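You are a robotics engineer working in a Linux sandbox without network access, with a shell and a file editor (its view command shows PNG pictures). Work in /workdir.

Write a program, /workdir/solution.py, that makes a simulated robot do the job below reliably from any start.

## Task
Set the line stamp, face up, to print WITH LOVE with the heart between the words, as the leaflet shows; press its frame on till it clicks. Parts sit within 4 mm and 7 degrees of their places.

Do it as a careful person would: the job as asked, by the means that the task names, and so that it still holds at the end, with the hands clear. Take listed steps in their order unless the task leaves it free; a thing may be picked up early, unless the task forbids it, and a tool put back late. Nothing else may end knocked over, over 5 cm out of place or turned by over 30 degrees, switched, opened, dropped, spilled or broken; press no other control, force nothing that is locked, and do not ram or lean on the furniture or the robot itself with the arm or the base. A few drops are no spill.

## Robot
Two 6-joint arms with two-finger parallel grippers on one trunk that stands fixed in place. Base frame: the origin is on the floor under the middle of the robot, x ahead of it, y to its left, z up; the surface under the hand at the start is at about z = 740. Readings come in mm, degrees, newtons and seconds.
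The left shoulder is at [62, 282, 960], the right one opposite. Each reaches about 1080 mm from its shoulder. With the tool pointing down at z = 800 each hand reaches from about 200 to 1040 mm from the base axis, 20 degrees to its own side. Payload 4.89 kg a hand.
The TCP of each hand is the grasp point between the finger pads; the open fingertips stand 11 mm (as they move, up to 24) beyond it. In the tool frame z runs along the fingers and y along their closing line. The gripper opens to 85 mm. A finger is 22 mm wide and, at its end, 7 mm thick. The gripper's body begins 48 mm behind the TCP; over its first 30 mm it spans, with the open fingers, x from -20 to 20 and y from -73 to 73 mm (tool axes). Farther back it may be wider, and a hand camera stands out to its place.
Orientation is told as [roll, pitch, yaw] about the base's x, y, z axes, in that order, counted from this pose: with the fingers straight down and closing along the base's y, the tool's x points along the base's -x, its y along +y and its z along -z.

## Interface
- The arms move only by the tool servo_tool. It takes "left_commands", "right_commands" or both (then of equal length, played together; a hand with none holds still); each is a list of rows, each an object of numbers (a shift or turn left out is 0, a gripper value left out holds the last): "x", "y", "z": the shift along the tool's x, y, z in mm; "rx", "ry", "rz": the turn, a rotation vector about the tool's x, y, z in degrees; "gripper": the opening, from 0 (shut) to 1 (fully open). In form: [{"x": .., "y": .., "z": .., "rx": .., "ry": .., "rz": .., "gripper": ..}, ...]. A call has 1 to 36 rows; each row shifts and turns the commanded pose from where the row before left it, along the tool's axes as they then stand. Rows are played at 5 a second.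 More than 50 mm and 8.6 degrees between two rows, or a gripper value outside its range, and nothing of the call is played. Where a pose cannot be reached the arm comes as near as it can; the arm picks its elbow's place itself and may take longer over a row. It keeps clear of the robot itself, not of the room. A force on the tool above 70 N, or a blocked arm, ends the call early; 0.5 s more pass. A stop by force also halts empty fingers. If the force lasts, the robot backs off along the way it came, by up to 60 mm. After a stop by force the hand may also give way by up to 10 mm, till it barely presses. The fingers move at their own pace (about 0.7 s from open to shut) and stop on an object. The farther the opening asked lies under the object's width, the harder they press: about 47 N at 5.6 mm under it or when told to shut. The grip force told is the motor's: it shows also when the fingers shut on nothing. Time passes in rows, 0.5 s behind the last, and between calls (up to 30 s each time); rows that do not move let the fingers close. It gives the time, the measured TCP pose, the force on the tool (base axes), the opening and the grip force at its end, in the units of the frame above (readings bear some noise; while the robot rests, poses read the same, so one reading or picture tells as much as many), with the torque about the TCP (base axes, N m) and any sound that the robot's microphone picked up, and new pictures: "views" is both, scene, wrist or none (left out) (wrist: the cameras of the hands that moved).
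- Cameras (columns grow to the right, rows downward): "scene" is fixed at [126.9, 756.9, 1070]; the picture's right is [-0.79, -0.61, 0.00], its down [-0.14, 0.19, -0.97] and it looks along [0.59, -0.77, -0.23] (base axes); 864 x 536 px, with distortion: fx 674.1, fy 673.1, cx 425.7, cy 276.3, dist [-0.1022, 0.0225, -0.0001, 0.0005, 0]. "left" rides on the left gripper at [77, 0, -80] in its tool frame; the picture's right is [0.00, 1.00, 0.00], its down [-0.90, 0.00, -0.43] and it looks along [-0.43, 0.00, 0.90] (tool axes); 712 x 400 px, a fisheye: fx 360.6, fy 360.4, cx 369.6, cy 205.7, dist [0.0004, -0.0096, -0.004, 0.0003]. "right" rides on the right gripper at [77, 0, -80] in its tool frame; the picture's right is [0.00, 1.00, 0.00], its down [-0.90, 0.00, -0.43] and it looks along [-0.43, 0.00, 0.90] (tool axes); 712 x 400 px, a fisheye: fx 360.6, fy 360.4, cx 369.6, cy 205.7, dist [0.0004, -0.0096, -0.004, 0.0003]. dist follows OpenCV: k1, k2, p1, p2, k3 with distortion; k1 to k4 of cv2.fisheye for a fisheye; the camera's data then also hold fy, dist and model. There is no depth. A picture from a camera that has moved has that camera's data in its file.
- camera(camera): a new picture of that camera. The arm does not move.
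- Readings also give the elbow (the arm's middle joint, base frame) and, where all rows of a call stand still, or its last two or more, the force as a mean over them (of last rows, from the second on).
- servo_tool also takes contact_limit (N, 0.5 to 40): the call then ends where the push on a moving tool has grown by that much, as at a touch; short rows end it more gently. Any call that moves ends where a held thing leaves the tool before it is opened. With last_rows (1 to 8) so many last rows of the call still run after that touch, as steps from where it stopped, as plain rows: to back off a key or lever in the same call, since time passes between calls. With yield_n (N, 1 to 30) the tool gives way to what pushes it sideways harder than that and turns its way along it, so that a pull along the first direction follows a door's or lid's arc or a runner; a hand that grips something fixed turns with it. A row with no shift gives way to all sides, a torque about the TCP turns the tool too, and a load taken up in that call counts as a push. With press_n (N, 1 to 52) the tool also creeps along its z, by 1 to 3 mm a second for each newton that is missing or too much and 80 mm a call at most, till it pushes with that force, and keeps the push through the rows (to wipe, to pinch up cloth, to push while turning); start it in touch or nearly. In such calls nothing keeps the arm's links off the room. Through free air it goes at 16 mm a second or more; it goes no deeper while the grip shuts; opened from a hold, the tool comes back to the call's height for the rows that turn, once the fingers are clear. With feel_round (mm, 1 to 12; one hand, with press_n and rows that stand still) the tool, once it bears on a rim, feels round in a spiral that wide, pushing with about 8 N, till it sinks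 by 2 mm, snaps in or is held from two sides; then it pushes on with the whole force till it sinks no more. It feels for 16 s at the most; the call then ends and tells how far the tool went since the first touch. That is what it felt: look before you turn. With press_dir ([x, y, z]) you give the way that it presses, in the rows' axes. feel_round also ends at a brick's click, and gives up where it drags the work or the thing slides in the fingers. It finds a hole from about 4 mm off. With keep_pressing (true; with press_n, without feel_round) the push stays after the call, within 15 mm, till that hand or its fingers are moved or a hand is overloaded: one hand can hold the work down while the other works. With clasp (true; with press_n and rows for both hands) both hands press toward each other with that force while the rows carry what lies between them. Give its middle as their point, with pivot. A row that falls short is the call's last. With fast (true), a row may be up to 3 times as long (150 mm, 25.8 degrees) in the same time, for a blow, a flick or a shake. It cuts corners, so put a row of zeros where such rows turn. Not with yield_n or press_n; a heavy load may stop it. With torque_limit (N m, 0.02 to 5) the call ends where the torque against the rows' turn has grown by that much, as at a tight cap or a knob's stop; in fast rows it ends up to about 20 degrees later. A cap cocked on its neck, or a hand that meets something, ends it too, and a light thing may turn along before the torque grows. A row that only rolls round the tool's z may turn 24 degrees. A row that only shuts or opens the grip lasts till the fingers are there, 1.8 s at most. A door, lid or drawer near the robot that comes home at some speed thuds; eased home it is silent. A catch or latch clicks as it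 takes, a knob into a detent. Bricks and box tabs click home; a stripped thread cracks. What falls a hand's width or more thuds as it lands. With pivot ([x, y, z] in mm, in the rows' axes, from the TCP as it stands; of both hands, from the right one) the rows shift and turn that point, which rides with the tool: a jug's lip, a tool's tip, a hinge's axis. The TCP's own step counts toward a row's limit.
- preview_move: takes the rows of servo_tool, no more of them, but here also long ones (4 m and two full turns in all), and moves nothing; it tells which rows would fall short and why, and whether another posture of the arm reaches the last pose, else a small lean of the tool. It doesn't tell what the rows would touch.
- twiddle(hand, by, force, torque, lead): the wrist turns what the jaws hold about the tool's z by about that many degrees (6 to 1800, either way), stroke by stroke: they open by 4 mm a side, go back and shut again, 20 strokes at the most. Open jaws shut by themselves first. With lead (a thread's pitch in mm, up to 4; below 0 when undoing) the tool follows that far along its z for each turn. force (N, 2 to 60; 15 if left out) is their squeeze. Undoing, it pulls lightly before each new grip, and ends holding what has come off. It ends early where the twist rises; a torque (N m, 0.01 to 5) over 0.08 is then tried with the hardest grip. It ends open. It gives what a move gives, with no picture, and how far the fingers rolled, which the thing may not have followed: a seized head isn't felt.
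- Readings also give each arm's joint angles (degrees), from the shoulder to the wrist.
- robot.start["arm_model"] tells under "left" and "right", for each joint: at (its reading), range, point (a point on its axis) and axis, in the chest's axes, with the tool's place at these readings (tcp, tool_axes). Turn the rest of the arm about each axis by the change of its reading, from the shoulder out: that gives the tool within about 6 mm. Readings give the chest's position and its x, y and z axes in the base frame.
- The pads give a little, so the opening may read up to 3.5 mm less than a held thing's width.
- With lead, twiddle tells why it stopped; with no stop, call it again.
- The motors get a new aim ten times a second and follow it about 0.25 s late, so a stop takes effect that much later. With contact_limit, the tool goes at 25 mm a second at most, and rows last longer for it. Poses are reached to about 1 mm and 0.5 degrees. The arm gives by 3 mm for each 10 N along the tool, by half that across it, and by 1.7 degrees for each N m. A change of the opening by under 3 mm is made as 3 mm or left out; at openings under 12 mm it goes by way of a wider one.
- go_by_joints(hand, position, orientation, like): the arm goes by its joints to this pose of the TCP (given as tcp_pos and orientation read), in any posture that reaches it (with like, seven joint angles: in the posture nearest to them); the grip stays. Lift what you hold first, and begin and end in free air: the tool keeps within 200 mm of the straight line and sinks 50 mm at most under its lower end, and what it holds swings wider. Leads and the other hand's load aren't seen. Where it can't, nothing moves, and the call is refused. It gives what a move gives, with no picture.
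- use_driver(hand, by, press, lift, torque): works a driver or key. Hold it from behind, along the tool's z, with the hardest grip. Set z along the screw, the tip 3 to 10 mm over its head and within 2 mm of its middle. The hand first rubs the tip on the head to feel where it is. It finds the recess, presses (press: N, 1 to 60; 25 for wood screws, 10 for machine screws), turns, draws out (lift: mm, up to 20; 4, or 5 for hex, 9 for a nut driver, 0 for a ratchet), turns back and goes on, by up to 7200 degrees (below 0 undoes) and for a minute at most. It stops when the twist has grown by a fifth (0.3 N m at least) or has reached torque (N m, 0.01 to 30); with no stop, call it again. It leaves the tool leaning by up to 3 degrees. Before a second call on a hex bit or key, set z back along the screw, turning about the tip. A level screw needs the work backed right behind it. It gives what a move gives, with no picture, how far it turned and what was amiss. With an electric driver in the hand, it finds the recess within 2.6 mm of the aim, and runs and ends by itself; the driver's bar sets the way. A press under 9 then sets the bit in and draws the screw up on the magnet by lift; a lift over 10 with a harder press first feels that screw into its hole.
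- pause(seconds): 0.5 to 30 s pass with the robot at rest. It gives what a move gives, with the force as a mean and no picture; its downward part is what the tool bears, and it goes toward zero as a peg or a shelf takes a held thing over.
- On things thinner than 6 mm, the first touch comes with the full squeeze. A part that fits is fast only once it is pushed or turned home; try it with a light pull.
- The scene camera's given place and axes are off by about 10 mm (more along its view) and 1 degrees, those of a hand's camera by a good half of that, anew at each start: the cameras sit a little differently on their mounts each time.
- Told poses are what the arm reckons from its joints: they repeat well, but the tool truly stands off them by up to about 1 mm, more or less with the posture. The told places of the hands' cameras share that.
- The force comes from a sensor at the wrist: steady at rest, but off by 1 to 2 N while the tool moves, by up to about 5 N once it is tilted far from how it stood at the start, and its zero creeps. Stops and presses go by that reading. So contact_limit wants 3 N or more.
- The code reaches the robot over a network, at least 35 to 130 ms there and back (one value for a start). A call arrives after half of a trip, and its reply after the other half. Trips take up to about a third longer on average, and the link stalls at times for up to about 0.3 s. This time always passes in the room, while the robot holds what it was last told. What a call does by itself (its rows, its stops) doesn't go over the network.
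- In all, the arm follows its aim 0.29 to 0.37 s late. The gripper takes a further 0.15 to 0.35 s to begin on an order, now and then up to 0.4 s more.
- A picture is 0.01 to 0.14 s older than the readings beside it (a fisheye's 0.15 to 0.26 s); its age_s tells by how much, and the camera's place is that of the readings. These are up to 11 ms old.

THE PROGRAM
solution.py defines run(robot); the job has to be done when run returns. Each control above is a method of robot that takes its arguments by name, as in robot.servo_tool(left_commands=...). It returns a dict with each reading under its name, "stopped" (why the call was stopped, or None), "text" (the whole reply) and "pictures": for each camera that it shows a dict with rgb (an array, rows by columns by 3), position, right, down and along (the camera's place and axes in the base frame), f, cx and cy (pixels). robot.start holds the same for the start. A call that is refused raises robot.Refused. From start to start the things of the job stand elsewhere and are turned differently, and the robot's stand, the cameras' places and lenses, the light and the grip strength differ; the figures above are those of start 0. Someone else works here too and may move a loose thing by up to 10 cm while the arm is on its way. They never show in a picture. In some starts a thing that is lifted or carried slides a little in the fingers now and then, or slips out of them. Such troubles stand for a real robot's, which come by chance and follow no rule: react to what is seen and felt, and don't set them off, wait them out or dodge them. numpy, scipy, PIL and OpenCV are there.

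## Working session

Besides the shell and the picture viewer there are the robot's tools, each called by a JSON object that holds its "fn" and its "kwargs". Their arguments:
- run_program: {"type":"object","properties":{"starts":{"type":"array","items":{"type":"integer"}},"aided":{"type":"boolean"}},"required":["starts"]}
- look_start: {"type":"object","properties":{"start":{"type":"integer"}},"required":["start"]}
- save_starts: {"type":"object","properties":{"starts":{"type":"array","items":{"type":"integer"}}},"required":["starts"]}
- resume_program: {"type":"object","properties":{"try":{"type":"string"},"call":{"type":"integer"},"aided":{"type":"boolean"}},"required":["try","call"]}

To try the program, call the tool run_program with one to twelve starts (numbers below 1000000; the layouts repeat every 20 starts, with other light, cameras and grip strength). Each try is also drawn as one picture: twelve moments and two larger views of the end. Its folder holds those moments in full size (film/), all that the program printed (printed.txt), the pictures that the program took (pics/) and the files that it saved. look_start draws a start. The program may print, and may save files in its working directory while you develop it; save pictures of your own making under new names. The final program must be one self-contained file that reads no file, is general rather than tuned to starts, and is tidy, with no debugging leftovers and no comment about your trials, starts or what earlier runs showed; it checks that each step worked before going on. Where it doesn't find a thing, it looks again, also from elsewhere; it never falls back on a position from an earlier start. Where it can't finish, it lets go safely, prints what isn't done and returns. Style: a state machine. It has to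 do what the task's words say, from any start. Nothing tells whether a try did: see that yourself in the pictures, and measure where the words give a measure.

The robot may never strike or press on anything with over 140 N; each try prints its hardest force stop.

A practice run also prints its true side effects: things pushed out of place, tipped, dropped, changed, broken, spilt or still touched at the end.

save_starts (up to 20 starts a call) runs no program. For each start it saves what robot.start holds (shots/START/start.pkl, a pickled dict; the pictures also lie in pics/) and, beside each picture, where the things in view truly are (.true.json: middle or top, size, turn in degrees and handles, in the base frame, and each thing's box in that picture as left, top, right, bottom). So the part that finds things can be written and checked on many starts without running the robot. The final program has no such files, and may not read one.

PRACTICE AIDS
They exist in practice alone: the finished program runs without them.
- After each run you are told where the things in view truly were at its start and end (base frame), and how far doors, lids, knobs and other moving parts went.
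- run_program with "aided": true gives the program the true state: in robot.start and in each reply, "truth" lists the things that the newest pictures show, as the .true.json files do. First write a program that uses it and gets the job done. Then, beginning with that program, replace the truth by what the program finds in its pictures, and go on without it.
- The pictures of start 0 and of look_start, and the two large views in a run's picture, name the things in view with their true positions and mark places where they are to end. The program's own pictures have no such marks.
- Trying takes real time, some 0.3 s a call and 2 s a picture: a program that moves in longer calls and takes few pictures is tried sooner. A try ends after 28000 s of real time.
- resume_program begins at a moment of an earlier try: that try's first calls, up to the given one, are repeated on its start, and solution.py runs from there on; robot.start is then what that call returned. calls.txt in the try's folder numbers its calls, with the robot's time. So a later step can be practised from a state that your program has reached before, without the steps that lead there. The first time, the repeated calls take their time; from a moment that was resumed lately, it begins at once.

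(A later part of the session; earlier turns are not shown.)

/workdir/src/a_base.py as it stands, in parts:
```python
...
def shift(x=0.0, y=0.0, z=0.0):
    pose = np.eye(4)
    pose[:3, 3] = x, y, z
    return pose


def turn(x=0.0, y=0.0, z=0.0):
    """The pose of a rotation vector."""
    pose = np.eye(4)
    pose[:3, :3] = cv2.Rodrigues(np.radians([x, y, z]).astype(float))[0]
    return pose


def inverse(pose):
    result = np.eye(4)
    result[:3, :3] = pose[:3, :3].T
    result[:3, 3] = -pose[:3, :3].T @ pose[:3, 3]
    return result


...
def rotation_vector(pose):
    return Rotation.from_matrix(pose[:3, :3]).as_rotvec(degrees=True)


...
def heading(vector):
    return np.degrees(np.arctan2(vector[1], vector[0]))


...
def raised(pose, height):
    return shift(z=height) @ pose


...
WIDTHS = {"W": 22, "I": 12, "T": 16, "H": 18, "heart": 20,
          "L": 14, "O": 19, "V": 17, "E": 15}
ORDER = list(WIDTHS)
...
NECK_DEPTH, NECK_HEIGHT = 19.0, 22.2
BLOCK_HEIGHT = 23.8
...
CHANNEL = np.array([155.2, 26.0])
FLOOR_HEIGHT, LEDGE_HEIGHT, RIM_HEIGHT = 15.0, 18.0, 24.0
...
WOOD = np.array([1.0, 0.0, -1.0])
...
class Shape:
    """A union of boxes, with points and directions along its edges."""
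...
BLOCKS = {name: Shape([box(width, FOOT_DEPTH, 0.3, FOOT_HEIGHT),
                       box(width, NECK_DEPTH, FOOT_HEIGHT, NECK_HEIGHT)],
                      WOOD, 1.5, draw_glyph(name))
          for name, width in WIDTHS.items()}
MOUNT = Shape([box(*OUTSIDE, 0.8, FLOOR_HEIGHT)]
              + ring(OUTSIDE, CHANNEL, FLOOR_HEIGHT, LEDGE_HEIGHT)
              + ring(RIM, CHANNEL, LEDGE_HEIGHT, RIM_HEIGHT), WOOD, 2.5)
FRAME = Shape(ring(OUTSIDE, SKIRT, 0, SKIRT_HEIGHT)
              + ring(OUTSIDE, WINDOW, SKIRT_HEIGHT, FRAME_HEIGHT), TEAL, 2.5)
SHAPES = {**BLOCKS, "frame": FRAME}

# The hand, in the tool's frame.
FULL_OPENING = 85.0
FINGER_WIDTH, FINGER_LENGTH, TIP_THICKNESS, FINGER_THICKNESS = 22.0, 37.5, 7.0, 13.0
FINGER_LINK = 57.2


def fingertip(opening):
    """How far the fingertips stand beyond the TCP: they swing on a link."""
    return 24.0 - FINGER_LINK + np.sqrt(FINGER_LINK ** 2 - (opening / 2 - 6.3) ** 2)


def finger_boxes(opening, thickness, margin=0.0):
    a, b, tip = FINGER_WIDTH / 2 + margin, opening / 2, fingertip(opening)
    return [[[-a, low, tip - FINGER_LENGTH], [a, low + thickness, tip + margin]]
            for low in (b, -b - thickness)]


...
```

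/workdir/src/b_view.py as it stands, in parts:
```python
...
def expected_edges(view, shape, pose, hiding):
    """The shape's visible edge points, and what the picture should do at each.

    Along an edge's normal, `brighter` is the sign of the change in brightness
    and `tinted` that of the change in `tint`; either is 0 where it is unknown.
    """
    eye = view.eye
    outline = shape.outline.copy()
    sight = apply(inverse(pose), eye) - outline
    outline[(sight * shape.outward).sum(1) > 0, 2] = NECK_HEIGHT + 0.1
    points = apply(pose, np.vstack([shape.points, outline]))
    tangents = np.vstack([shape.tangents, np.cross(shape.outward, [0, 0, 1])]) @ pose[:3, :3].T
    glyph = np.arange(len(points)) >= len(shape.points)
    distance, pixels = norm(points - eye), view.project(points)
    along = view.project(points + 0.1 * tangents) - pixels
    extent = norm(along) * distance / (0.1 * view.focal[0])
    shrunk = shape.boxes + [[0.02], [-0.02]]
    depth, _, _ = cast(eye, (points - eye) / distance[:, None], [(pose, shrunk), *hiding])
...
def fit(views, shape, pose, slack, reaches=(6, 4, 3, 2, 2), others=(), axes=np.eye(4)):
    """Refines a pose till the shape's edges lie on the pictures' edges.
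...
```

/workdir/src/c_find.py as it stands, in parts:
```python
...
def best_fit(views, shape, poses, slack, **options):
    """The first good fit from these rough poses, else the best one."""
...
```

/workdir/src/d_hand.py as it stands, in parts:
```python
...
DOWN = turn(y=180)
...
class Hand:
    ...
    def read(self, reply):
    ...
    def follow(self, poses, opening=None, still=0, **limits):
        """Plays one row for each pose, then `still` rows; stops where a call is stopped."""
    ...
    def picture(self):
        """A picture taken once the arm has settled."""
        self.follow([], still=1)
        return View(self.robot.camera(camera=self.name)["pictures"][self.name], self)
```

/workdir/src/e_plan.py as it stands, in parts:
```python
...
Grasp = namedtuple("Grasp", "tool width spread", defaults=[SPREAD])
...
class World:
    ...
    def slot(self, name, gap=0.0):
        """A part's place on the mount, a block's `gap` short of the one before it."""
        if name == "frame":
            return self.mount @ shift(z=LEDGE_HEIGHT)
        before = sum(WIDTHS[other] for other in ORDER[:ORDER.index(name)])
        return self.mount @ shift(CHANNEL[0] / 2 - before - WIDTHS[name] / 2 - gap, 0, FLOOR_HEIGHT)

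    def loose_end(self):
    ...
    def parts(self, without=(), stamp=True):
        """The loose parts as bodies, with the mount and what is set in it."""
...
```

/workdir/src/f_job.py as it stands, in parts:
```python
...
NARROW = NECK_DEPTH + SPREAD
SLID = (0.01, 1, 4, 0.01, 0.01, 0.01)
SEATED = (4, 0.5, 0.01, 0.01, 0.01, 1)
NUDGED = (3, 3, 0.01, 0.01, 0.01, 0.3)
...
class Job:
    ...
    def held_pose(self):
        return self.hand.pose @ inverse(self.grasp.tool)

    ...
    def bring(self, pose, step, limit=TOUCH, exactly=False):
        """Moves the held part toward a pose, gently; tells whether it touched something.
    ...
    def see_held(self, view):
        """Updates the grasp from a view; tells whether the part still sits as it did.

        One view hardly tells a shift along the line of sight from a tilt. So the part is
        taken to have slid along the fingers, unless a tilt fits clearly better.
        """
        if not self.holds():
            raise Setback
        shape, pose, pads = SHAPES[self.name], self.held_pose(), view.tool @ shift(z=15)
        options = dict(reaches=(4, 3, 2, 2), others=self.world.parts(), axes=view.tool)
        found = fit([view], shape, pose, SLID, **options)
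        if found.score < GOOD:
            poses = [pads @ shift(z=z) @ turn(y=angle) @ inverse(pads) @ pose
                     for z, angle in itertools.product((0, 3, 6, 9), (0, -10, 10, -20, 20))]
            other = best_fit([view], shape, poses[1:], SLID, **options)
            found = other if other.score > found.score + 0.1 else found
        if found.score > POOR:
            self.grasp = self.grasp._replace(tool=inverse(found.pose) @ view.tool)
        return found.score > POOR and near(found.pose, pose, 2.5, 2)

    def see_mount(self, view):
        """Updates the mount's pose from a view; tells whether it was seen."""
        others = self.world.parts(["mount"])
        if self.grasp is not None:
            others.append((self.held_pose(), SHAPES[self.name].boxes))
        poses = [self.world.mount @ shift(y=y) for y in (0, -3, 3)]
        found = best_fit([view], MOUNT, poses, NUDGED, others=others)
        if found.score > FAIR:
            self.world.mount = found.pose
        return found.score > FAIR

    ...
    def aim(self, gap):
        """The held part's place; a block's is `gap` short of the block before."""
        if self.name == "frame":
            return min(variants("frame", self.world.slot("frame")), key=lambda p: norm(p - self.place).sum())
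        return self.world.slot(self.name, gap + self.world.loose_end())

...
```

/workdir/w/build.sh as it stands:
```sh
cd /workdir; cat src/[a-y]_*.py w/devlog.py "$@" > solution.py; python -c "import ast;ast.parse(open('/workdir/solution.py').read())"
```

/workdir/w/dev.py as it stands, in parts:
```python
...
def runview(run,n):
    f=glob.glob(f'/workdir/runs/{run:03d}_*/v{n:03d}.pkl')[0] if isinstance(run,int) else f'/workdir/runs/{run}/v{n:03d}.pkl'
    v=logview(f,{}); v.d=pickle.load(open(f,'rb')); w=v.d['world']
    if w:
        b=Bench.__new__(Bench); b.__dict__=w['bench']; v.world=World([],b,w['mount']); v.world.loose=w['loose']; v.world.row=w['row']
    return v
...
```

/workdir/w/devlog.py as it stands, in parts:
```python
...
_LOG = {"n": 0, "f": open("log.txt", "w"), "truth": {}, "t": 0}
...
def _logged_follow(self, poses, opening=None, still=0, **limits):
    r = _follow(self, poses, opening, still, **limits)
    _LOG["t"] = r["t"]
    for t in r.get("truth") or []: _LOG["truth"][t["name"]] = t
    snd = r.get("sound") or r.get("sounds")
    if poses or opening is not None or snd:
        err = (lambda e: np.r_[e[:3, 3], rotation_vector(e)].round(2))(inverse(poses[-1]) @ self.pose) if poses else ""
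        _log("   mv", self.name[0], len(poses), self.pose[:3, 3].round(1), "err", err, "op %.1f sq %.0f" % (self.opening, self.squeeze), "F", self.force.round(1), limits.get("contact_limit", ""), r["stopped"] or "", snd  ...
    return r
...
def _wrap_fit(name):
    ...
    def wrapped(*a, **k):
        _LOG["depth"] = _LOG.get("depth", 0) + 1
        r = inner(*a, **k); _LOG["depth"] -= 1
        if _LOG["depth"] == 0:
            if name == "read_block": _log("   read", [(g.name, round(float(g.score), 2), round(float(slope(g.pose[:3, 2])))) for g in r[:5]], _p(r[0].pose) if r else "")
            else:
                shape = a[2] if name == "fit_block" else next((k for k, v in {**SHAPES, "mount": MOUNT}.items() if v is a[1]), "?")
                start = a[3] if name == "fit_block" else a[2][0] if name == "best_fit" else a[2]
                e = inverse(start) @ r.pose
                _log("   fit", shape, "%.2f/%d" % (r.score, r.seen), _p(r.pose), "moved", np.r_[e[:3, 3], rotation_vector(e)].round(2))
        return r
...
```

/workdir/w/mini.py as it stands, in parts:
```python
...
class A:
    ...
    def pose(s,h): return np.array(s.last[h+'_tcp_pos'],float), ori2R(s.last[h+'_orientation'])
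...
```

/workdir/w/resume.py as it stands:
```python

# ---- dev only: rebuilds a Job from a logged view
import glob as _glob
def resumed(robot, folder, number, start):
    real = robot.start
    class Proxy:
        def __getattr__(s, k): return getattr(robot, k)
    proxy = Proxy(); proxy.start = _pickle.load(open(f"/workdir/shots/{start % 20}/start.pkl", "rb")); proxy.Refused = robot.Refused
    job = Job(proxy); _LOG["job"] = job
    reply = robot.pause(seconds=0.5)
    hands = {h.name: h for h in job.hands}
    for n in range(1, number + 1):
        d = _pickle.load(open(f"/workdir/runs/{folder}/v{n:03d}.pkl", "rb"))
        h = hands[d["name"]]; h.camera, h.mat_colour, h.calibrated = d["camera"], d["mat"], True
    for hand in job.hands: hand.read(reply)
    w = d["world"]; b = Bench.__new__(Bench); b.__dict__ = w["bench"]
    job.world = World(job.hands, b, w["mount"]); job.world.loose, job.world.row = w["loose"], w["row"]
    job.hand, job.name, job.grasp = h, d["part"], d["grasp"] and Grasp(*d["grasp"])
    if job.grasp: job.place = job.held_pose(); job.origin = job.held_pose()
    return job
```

{"fn": "resume_program", "kwargs": {"try": "014_start2", "call": 341, "aided": true}}

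```text
start 2: the program ran to its end; ended at 503 s after 23 calls; force stops 0; side effects: type mount is still touched; type frame is still touched; picture: runs/015_start2/film.png
truly, at the start (base frame, mm): stamp mount middle [631.0, -66.0, 752.0], turned -31.0 degrees; letter w type block middle [688.0, 229.0, 758.0], turned -5.0 degrees; letter i type block middle [563.0, 39.0, 752.0], turned -64.0 degrees; letter t type block middle [730.0, 78.0, 752.0], turned -77.0 degrees; letter h type block middle [499.0, 347.0, 752.0], turned 91.0 degrees; heart type block middle [570.0, 391.0, 752.0], turned 5.0 degrees; letter l type block middle [626.0, 270.0, 758.0], turned 79.0 degrees; letter o type block middle [735.0, 34.0, 752.0], turned -74.0 degrees; letter v type block middle [637.0, 51.0, 752.0], turned 23.0 degrees; letter e type block middle [645.0, 315.0, 758.0], turned -90.0 degrees; stamp frame middle [614.0, -298.0, 757.0], turned -121.0 degrees; frame rest middle [614.0, -298.0, 746.0], turned -121.0 degrees; type board middle [645.0, 247.0, 743.0], turned -90.0 degrees; line stamp leaflet middle [909.0, -76.0, 873.0], turned -88.0 degrees
truly, at the end (base frame, mm): stamp mount middle [638.0, -73.0, 752.0], turned -31.0 degrees; letter w type block middle [695.0, -107.0, 767.0], turned -31.0 degrees; letter i type block middle [680.0, -98.0, 767.0], turned 149.0 degrees; letter t type block middle [668.0, -91.0, 767.0], turned -31.0 degrees; letter h type block middle [653.0, -82.0, 767.0], turned -31.0 degrees; heart type block middle [637.0, -72.0, 767.0], turned -31.0 degrees; letter l type block middle [622.0, -63.0, 767.0], turned -31.0 degrees; letter o type block middle [608.0, -54.0, 767.0], turned -31.0 degrees; letter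 v type block middle [592.0, -45.0, 767.0], turned -31.0 degrees; letter e type block middle [579.0, -37.0, 767.0], turned -31.0 degrees; stamp frame middle [638.0, -73.0, 762.0], turned 149.0 degrees; frame rest middle [614.0, -298.0, 746.0], turned -121.0 degrees; line stamp leaflet middle [909.0, -76.0, 873.0], turned -88.0 degrees; type board middle [645.0, 247.0, 743.0], turned -90.0 degrees
seen [-0.03 -0.05 31.11] [-0.    0.   -0.29] F [ 0.2 -0.3 -0.7] op 46.1 None
moved [ 0.26  0.24 20.11] [-0.    0.   -0.29] F [ 0.  -0.3 -0.3] op 46.1 None
seen [ 0.25  0.21 20.1 ] [-0.    0.   -0.42] F [ 0.  -0.4 -0.3] op 46.1 None
moved [-0.78 -0.68 17.67] [-0.    0.1   0.08] F [ 0.2 -0.3 -0.5] op 46.1 None
seen [-0.71 -0.94 17.8 ] [-0.    0.    0.18] F [ 0.5 -0.3 -0.4] op 46.1 None
moved [ 0.14  0.16 15.6 ] [-0.    0.    0.18] F [ 0.5 -0.2 -0.3] op 46.1 None
down [ 0.74  0.21 12.27] [-0.1  -0.5   0.08] F [0.1 0.1 0.1] op 46.1 None
feel [ 0.17 -0.28  0.89] [ 0.3   0.9  -0.12] F [-0.2 -0.2  0.4] op 46.1 stopped in row 3 (right hand): it sank and bears again, or is held from two sides; the commanded pose is now the measured one
t: 477.8
left_tcp_pos: [427.5, 600.1, 1018.9]
left_orientation: [-0.1, -0.1, 0.2]
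left_wrist_force: [0.1, 0.7, -1.2]
left_mean force: [0.48, 0.54, -0.52]
left_wrist_torque: [-0.12, 0.02, -0.01]
left_opening: 85.1
left_grasp_force: 0.0
left_joint angles: [-45.3, -12.0, 0.0, 119.0, 107.0, 89.8, -45.1]
left_elbow: [3.1, 351.9, 1376.1]
right_tcp_pos: [621.5, -61.9, 782.7]
right_orientation: [0.3, 0.8, -31.3]
right_wrist_force: [-0.2, -0.2, 0.4]
right_mean force: [-0.55, -0.1, 5.69]
right_wrist_torque: [0.06, 0.06, -0.01]
right_opening: 46.1
right_grasp_force: 25.2
right_joint angles: [20.6, 38.7, 
feel [-0.28 -1.28  0.49] [0.29 0.9  0.48] F [ 1.9 -1.4  6.1] op 46.1 None
t: 496.0
left_tcp_pos: [427.4, 600.1, 1018.9]
left_orientation: [-0.1, -0.1, 0.2]
left_wrist_force: [0.3, 0.7, -1.4]
left_mean force: [0.13, 0.71, -1.21]
left_wrist_torque: [-0.11, 0.05, 0.0]
left_opening: 85.1
left_grasp_force: 0.0
left_joint angles: [-45.3, -12.0, 0.0, 119.0, 107.0, 89.8, -45.1]
l
press [ 0.11 -1.32 -0.51] [ 0.4   0.6  -0.22] F [ 2.2 -1.6 18.7] op 46.1 None
t: 499.5
left_tcp_pos: [427.2, 600.2, 1019.0]
left_orientation: [-0.1, -0.1, 0.2]
left_wrist_force: [0.0, 0.7, -1.0]
left_mean force: [0.18, 0.74, -1.18]
left_wrist_torque: [-0.12, 0.01, 0.0]
left_opening: 85.1
left_grasp_force: 0.1
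left_joint angles: [-45.3, -12.0, 0.0, 119.0, 107.0, 89.8, -45.1]
l ['heard']
press [-0.06 -1.03 -4.01] [ 0.4   0.3  -0.22] F [-0.9 -2.8 29.5] op 46.1 None
t: 502.1
left_tcp_pos: [427.1, 600.1, 1019.2]
left_orientation: [-0.1, -0.1, 0.2]
left_wrist_force: [0.4, 0.7, -1.1]
left_mean force: [0.2, 0.76, -1.14]
left_wrist_torque: [-0.11, 0.05, -0.01]
left_opening: 85.1
left_grasp_force: 0.0
left_joint angles: [-45.3, -12.0, 0.0, 119.0, 107.0, 89.8, -45.1]
 []
```

View /workdir/runs/015_start2/film.png

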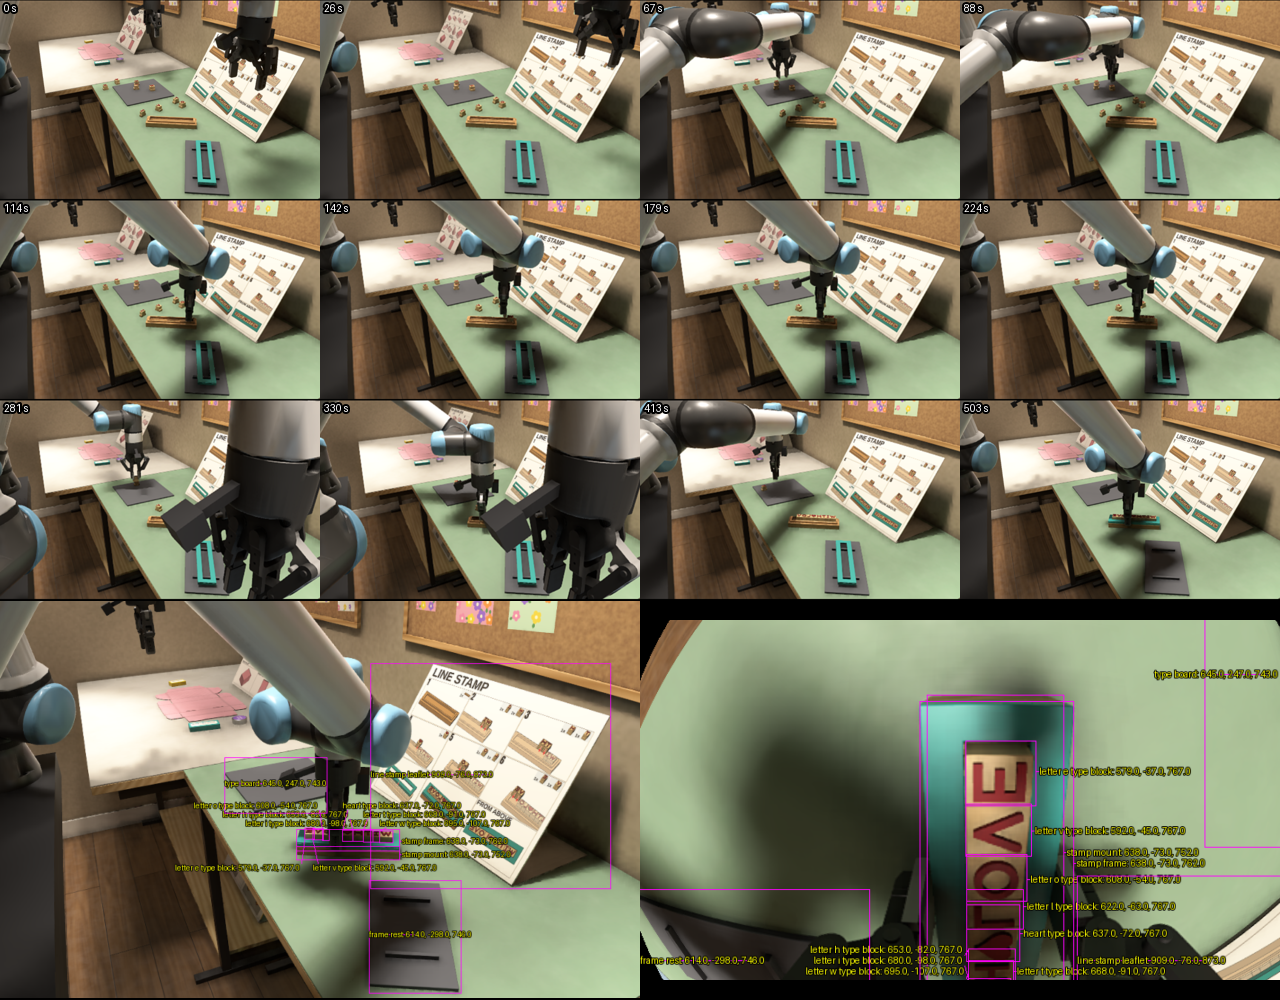

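```bash
cd /workdir && cat runs/015_start2/log.txt | cut -c1-200; cat runs/015_start2/calls.txt | tail -25 | tr '\n' ';'
```

```text
   view 1 right
   fit frame 0.61/270 [638.  -72.  789.1 -31.5   0. ] moved [ 0.    0.06 -0.48 -0.   -0.    0.  ]
   fit mount 0.76/89 [638.1 -72.  740.  -31.2   0. ] moved [ 0.26  0.79 -0.   -0.    0.    0.34]
   mv r 4 [621.4 -61.4 801.6] err [-0.26  0.34 -0.11  0.    0.    0.29] op 46.1 sq 25 F [ 0.  -0.3 -0.3] 5.0  
   view 2 right
   fit frame 0.63/274 [638.5 -71.8 778.1 -31.5   0. ] moved [ 0.    0.13 -0.11 -0.   -0.    0.  ]
   fit mount 0.61/77 [638.2 -71.9 740.  -31.1   0. ] moved [ 0.01  0.16 -0.   -0.   -0.    0.14]
   mv r 1 [620.  -61.8 799.3] err [ 0.74 -0.71  0.3   0.    0.1  -0.08] op 46.1 sq 25 F [ 0.2 -0.3 -0.5] 5.0  
   view 3 right
   fit frame 0.64/271 [637.3 -72.2 775.8 -31.    0. ] moved [ 0.  -0.1  0.1 -0.  -0.   0. ]
   fit mount 0.83/38 [638.4 -71.7 740.  -31.2   0. ] moved [ 0.06  0.21 -0.   -0.    0.   -0.1 ]
   mv r 1 [621.4 -61.3 797.1] err [-0.14  0.1   0.4   0.    0.   -0.18] op 46.1 sq 25 F [ 0.5 -0.2 -0.3] 5.0  
   mv r 19 [621.8 -61.4 793.6] err [ -0.56   0.28 -15.1    0.1   -0.5    0.1 ] op 46.1 sq 26 F [0.1 0.1 0.1] 5.0 stopped in row 8 (right hand): the force on the tool changed by as much as was asked; t
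   view 4 right
   view 5 right
   view 6 right
   view 7 right
340 463.1 s servo_tool;341 463.1 s camera;342 464.2 s pause;343 465.0 s servo_tool;344 465.1 s camera;345 466.8 s servo_tool;346 467.6 s servo_tool;347 467.6 s camera;348 468.7 s servo_tool;349 469.6 s servo_tool;350 469.6 s camera;351 470.6 s servo_tool;352 472.8 s servo_tool;353 473.6 s servo_tool;354 473.7 s camera;355 477.8 s servo_tool;356 478.7 s servo_tool;357 478.7 s camera;358 496.0 s servo_tool;359 496.8 s servo_tool;360 496.8 s camera;361 499.5 s servo_tool;362 502.1 s servo_tool;363 502.9 s servo_tool;364 503.0 s camera;
```

```bash
cd /workdir && python - <<'E'
p='src/a_base.py'; s=open(p).read()
s=s.replace('''SHAPES = {**BLOCKS, "frame": FRAME}
''','''SHAPES = {**BLOCKS, "frame": FRAME}

# Where the blocks stand in the mount when they are pushed up to its +x end.
SLOTS = {name: np.array([CHANNEL[0] / 2 - end + WIDTHS[name] / 2, 0, FLOOR_HEIGHT])
         for name, end in zip(ORDER, itertools.accumulate(WIDTHS.values()))}


def set_mount():
    """The mount with all its blocks, as one shape."""
    boxes = [MOUNT.boxes, *(BLOCKS[name].boxes + SLOTS[name] for name in ORDER)]
    shape = Shape(np.vstack(boxes), WOOD, 2.5)
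    shape.outline = np.vstack([BLOCKS[name].outline + SLOTS[name] for name in ORDER])
    shape.outward = np.vstack([BLOCKS[name].outward for name in ORDER])
    return shape


SET_MOUNT = set_mount()
''')
open(p,'w').write(s)
p='src/b_view.py'; s=open(p).read()
s=s.replace("outline[(sight * shape.outward).sum(1) > 0, 2] = NECK_HEIGHT + 0.1","outline[(sight * shape.outward).sum(1) > 0, 2] -= BLOCK_HEIGHT - NECK_HEIGHT - 0.1")
open(p,'w').write(s)
p='src/e_plan.py'; s=open(p).read()
s=s.replace('''        before = sum(WIDTHS[other] for other in ORDER[:ORDER.index(name)])
        return self.mount @ shift(CHANNEL[0] / 2 - before - WIDTHS[name] / 2 - gap, 0, FLOOR_HEIGHT)
''','''        return self.mount @ shift(*SLOTS[name]) @ shift(x=-gap)
''')
open(p,'w').write(s)
p='src/f_job.py'; s=open(p).read()
s=s.replace('''        others = self.world.parts(["mount"])
        if self.grasp is not None:
            others.append((self.held_pose(), SHAPES[self.name].boxes))
        poses = [self.world.mount @ shift(y=y) for y in (0, -3, 3)]
        found = best_fit([view], MOUNT, poses, NUDGED, others=others)
''','''        full = len(self.world.row) == len(ORDER)
        others = self.world.parts(["mount"], stamp=not full)
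        if self.grasp is not None:
            others.append((self.held_pose(), SHAPES[self.name].boxes))
        poses = [self.world.mount @ shift(y=y) for y in (0, -3, 3)]
        found = best_fit([view], SET_MOUNT if full else MOUNT, poses, NUDGED, others=others)
''')
open(p,'w').write(s)
p='w/devlog.py'; s=open(p).read()
s=s.replace('''snd = r.get("sound") or r.get("sounds")''','''snd = r.get("heard")''').replace('''{**SHAPES, "mount": MOUNT}''','''{**SHAPES, "mount": MOUNT, "stamp": SET_MOUNT}''')
s=s.replace('''r["stopped"] or "", snd or "")''','''(r["stopped"] or "")[:70], snd or "")''').replace("if poses or opening is not None or snd:","if poses or opening is not None or snd or limits:")
open(p,'w').write(s)
E
cat > w/t17.py <<'E'
exec(open('w/dev.py').read())
for run,n in ((14,76),(15,1),(15,2),(15,3),(15,4)):
    v=runview(run,n); w=v.world; P=v.tool@inverse(Grasp(*v.d['grasp']).tool)
    out=[]
    for sl in ((.01,1,4,.01,.01,.01),(2,1,4,.01,2,1)):
        f=fit([v],FRAME,P,sl,(4,3,2,2),axes=v.tool,others=w.parts()); d=inverse(v.tool)@f.pose
        out.append('%.2f %s %s'%(f.score,d[:3,3].round(2),rotation_vector(DOWN@d@turn(z=0)).round(2)))
    for sh,o in ((MOUNT,w.parts(['mount'])),(SET_MOUNT,[])):
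        g=fit([v],sh,w.mount,(3,3,.01,.01,.01,1),others=o+[(f.pose,FRAME.boxes)]); out.append('%.2f/%d %s %.2f'%(g.score,g.seen,g.pose[:2,3],heading(g.pose[:3,0])))
    print(n,' | '.join(out))
E
python w/t17.py
```

```text
76 0.61 [-20.    -0.08  23.5 ] [-0.    0.1   0.01] | 0.65 [-20.16   0.03  23.78] [-0.    0.45  0.18] | 0.76/90 [637.99 -71.89] -31.12 | 0.63/748 [637.8  -72.13] -31.20
1 0.61 [-20.    -0.07  23.51] [-0.    0.1   0.01] | 0.65 [-20.16   0.03  23.78] [-0.    0.46  0.19] | 0.77/90 [638.12 -71.98] -31.14 | 0.63/747 [638.01 -72.27] -31.19
2 0.63 [-20.     0.06  23.62] [-0.    0.1   0.01] | 0.65 [-20.19   0.11  23.72] [-0.    0.51  0.27] | 0.63/73 [638.26 -71.75] -30.97 | 0.62/648 [638.  -72.3] -31.20
3 0.64 [-20.    -0.04  23.53] [-0.    0.1   0.01] | 0.72 [-20.26   0.06  23.63] [-0.    0.4   0.21] | 0.82/39 [638.17 -72.02] -31.23 | 0.63/602 [638.09 -72.17] -31.16
4 0.60 [-20.     0.07  23.39] [-0.    0.1   0.02] | 0.66 [-20.41   0.1   23.42] [-0.   -0.08  0.06] | 0.76/39 [638.13 -72.2 ] -31.19 | 0.60/561 [638.14 -72.2 ] -31.17
```

```bash
cd /workdir && python - <<'E'
p='src/f_job.py'; s=open(p).read()
s=s.replace('''        found = fit([view], shape, pose, SLID, **options)
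''','''        slack = SLID_OR_TILTED if shape is FRAME else SLID
        found = fit([view], shape, pose, slack, **options)
''').replace("other = best_fit([view], shape, poses[1:], SLID, **options)","other = best_fit([view], shape, poses[1:], slack, **options)")
s=s.replace("SLID = (0.01, 1, 4, 0.01, 0.01, 0.01)\n","SLID, SLID_OR_TILTED = (0.01, 1, 4, 0.01, 0.01, 0.01), (2, 1, 4, 0.01, 3, 1)\n")
open(p,'w').write(s)
E
cat > w/exp1.py <<'E'

def run(robot):
    job = resumed(robot, "014_start2", 76, 2); hand = job.hand
    def where():
        e = inverse(job.aim(0)) @ job.held_pose()
        return np.r_[e[:3, 3], rotation_vector(e)].round(2)
    def see():
        v = hand.picture(); return job.see_held(v), job.see_mount(v)
    for dx, dy, yaw in ((0, 0, 0), (0, .7, 0), (0, 0, .5), (0, 0, -.5), (1.2, 0, 0), (0, -.7, .3), (0, 0, .9), (0, 0, -.9), (-1, 1, 0), (0, 0, 0)):
        job.bring(raised(job.held_pose(), 26 - where()[2]), 6, 20); ok = see()
        job.bring(raised(job.aim(0) @ shift(dx, dy) @ turn(z=yaw), 20), 3, exactly=True)
        job.bring(raised(job.aim(0) @ shift(dx, dy) @ turn(z=yaw), 17), 3)
        a = where()
        job.bring(raised(job.held_pose(), -20), 1, 4); b = where()
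        line = f"{ok} from {a} landed {b[2]}"
        for k in range(2):
            if where()[2] < 3: break
            t = _LOG["t"]; r = hand.follow([], still=3, press_n=5, feel_round=2)
            line += f" feel {_LOG['t'] - t:.0f}s {where()} {(r['stopped'] or '')[30:70]} {r.get('heard', '')}"
        print(line)
E
sh w/build.sh w/resume.py w/exp1.py
```

```text
(no output)
```

{"fn": "resume_program", "kwargs": {"try": "014_start2", "call": 341, "aided": true}}

```text
start 2: the program ran to its end; ended at 678 s after 70 calls; force stops 0; side effects: type frame is still touched; picture: runs/016_start2/film.png
truly, at the start (base frame, mm): stamp mount middle [631.0, -66.0, 752.0], turned -31.0 degrees; letter w type block middle [688.0, 229.0, 758.0], turned -5.0 degrees; letter i type block middle [563.0, 39.0, 752.0], turned -64.0 degrees; letter t type block middle [730.0, 78.0, 752.0], turned -77.0 degrees; letter h type block middle [499.0, 347.0, 752.0], turned 91.0 degrees; heart type block middle [570.0, 391.0, 752.0], turned 5.0 degrees; letter l type block middle [626.0, 270.0, 758.0], turned 79.0 degrees; letter o type block middle [735.0, 34.0, 752.0], turned -74.0 degrees; letter v type block middle [637.0, 51.0, 752.0], turned 23.0 degrees; letter e type block middle [645.0, 315.0, 758.0], turned -90.0 degrees; stamp frame middle [614.0, -298.0, 757.0], turned -121.0 degrees; frame rest middle [614.0, -298.0, 746.0], turned -121.0 degrees; type board middle [645.0, 247.0, 743.0], turned -90.0 degrees; line stamp leaflet middle [909.0, -76.0, 873.0], turned -88.0 degrees
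truly, at the end (base frame, mm): stamp mount middle [633.0, -65.0, 752.0], turned -28.0 degrees; letter w type block middle [690.0, -96.0, 767.0], turned -28.0 degrees; letter i type block middle [675.0, -88.0, 767.0], turned 152.0 degrees; letter t type block middle [662.0, -81.0, 767.0], turned -28.0 degrees; letter h type block middle [647.0, -73.0, 767.0], turned -28.0 degrees; heart type block middle [631.0, -64.0, 767.0], turned -28.0 degrees; letter l type block middle [616.0, -56.0, 767.0], turned -28.0 degrees; letter o type block middle [601.0, -48.0, 767.0], turned -28.0 degrees; letter v type block middle [585.0, -39.0, 767.0], turned -28.0 degrees; letter e type block middle [571.0, -32.0, 767.0], turned -28.0 degrees; stamp frame middle [631.0, -64.0, 766.0], turned 152.0 degrees; frame rest middle [614.0, -298.0, 746.0], turned -121.0 degrees; line stamp leaflet middle [909.0, -76.0, 873.0], turned -88.0 degrees; type board middle [645.0, 247.0, 743.0], turned -90.0 degrees
(np.True_, np.True_) from [ 0.82 -0.05 17.31 -0.   -0.2  -0.06] landed 1.77
(np.True_, np.True_) from [-0.78  0.81 16.8  -0.   -0.16  0.01] landed 1.46
(np.True_, np.True_) from [ 0.18  0.17 16.77 -0.    0.28  0.62] landed 6.17 feel 17s [ 0.22  0.21  1.24 -0.    0.08  1.12]  
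(np.True_, np.True_) from [ 0.13 -0.25 17.01 -0.11 -0.24 -0.66] landed 6.48 feel 17s [-0.37  1.09  3.16 -0.11 -1.74  0.04]   feel 17s [-0.22  2.21  2.22 -0.17 -1.65  2.54]  
(np.True_, np.True_) from [ 0.93  0.8  17.47 -0.2  -0.02  0.4 ] landed 1.53
(np.True_, np.True_) from [-0.23 -0.59 17.1   0.2  -0.07  0.16] landed 3.51 feel 17s [-0.88 -1.84  0.62  0.31  2.13 -0.34]  
(np.True_, np.True_) from [-0.14 -0.06 16.95 -0.1  -0.03  0.76] landed 6.82 feel 17s [-1.78  0.08  0.94  0.19  0.57  0.66]  
(np.True_, np.True_) from [-0.73 -1.05 16.3  -0.21 -0.16 -0.88] landed 12.24 feel 4s [-0.05  0.29  5.89 -0.1   0.44 -0.78]  it sank and bears again, or is held fro  feel 18s [-2.12  1.03  1.12  0.11  0.64 -1.79]  
(np.True_, np.True_) from [-1.23  1.34 16.19  0.2  -0.12 -0.12] landed 13.36 feel 5s [ 0.45  0.03  3.35  0.29 -1.12 -0.12]  it sank and bears again, or is held fro  feel 17s [ 0.58  0.7   1.94  0.19 -0.82 -0.42]  
(np.True_, np.True_) from [ 0.05  0.22 17.2   0.3  -0.29  0.12] landed 2.91
```

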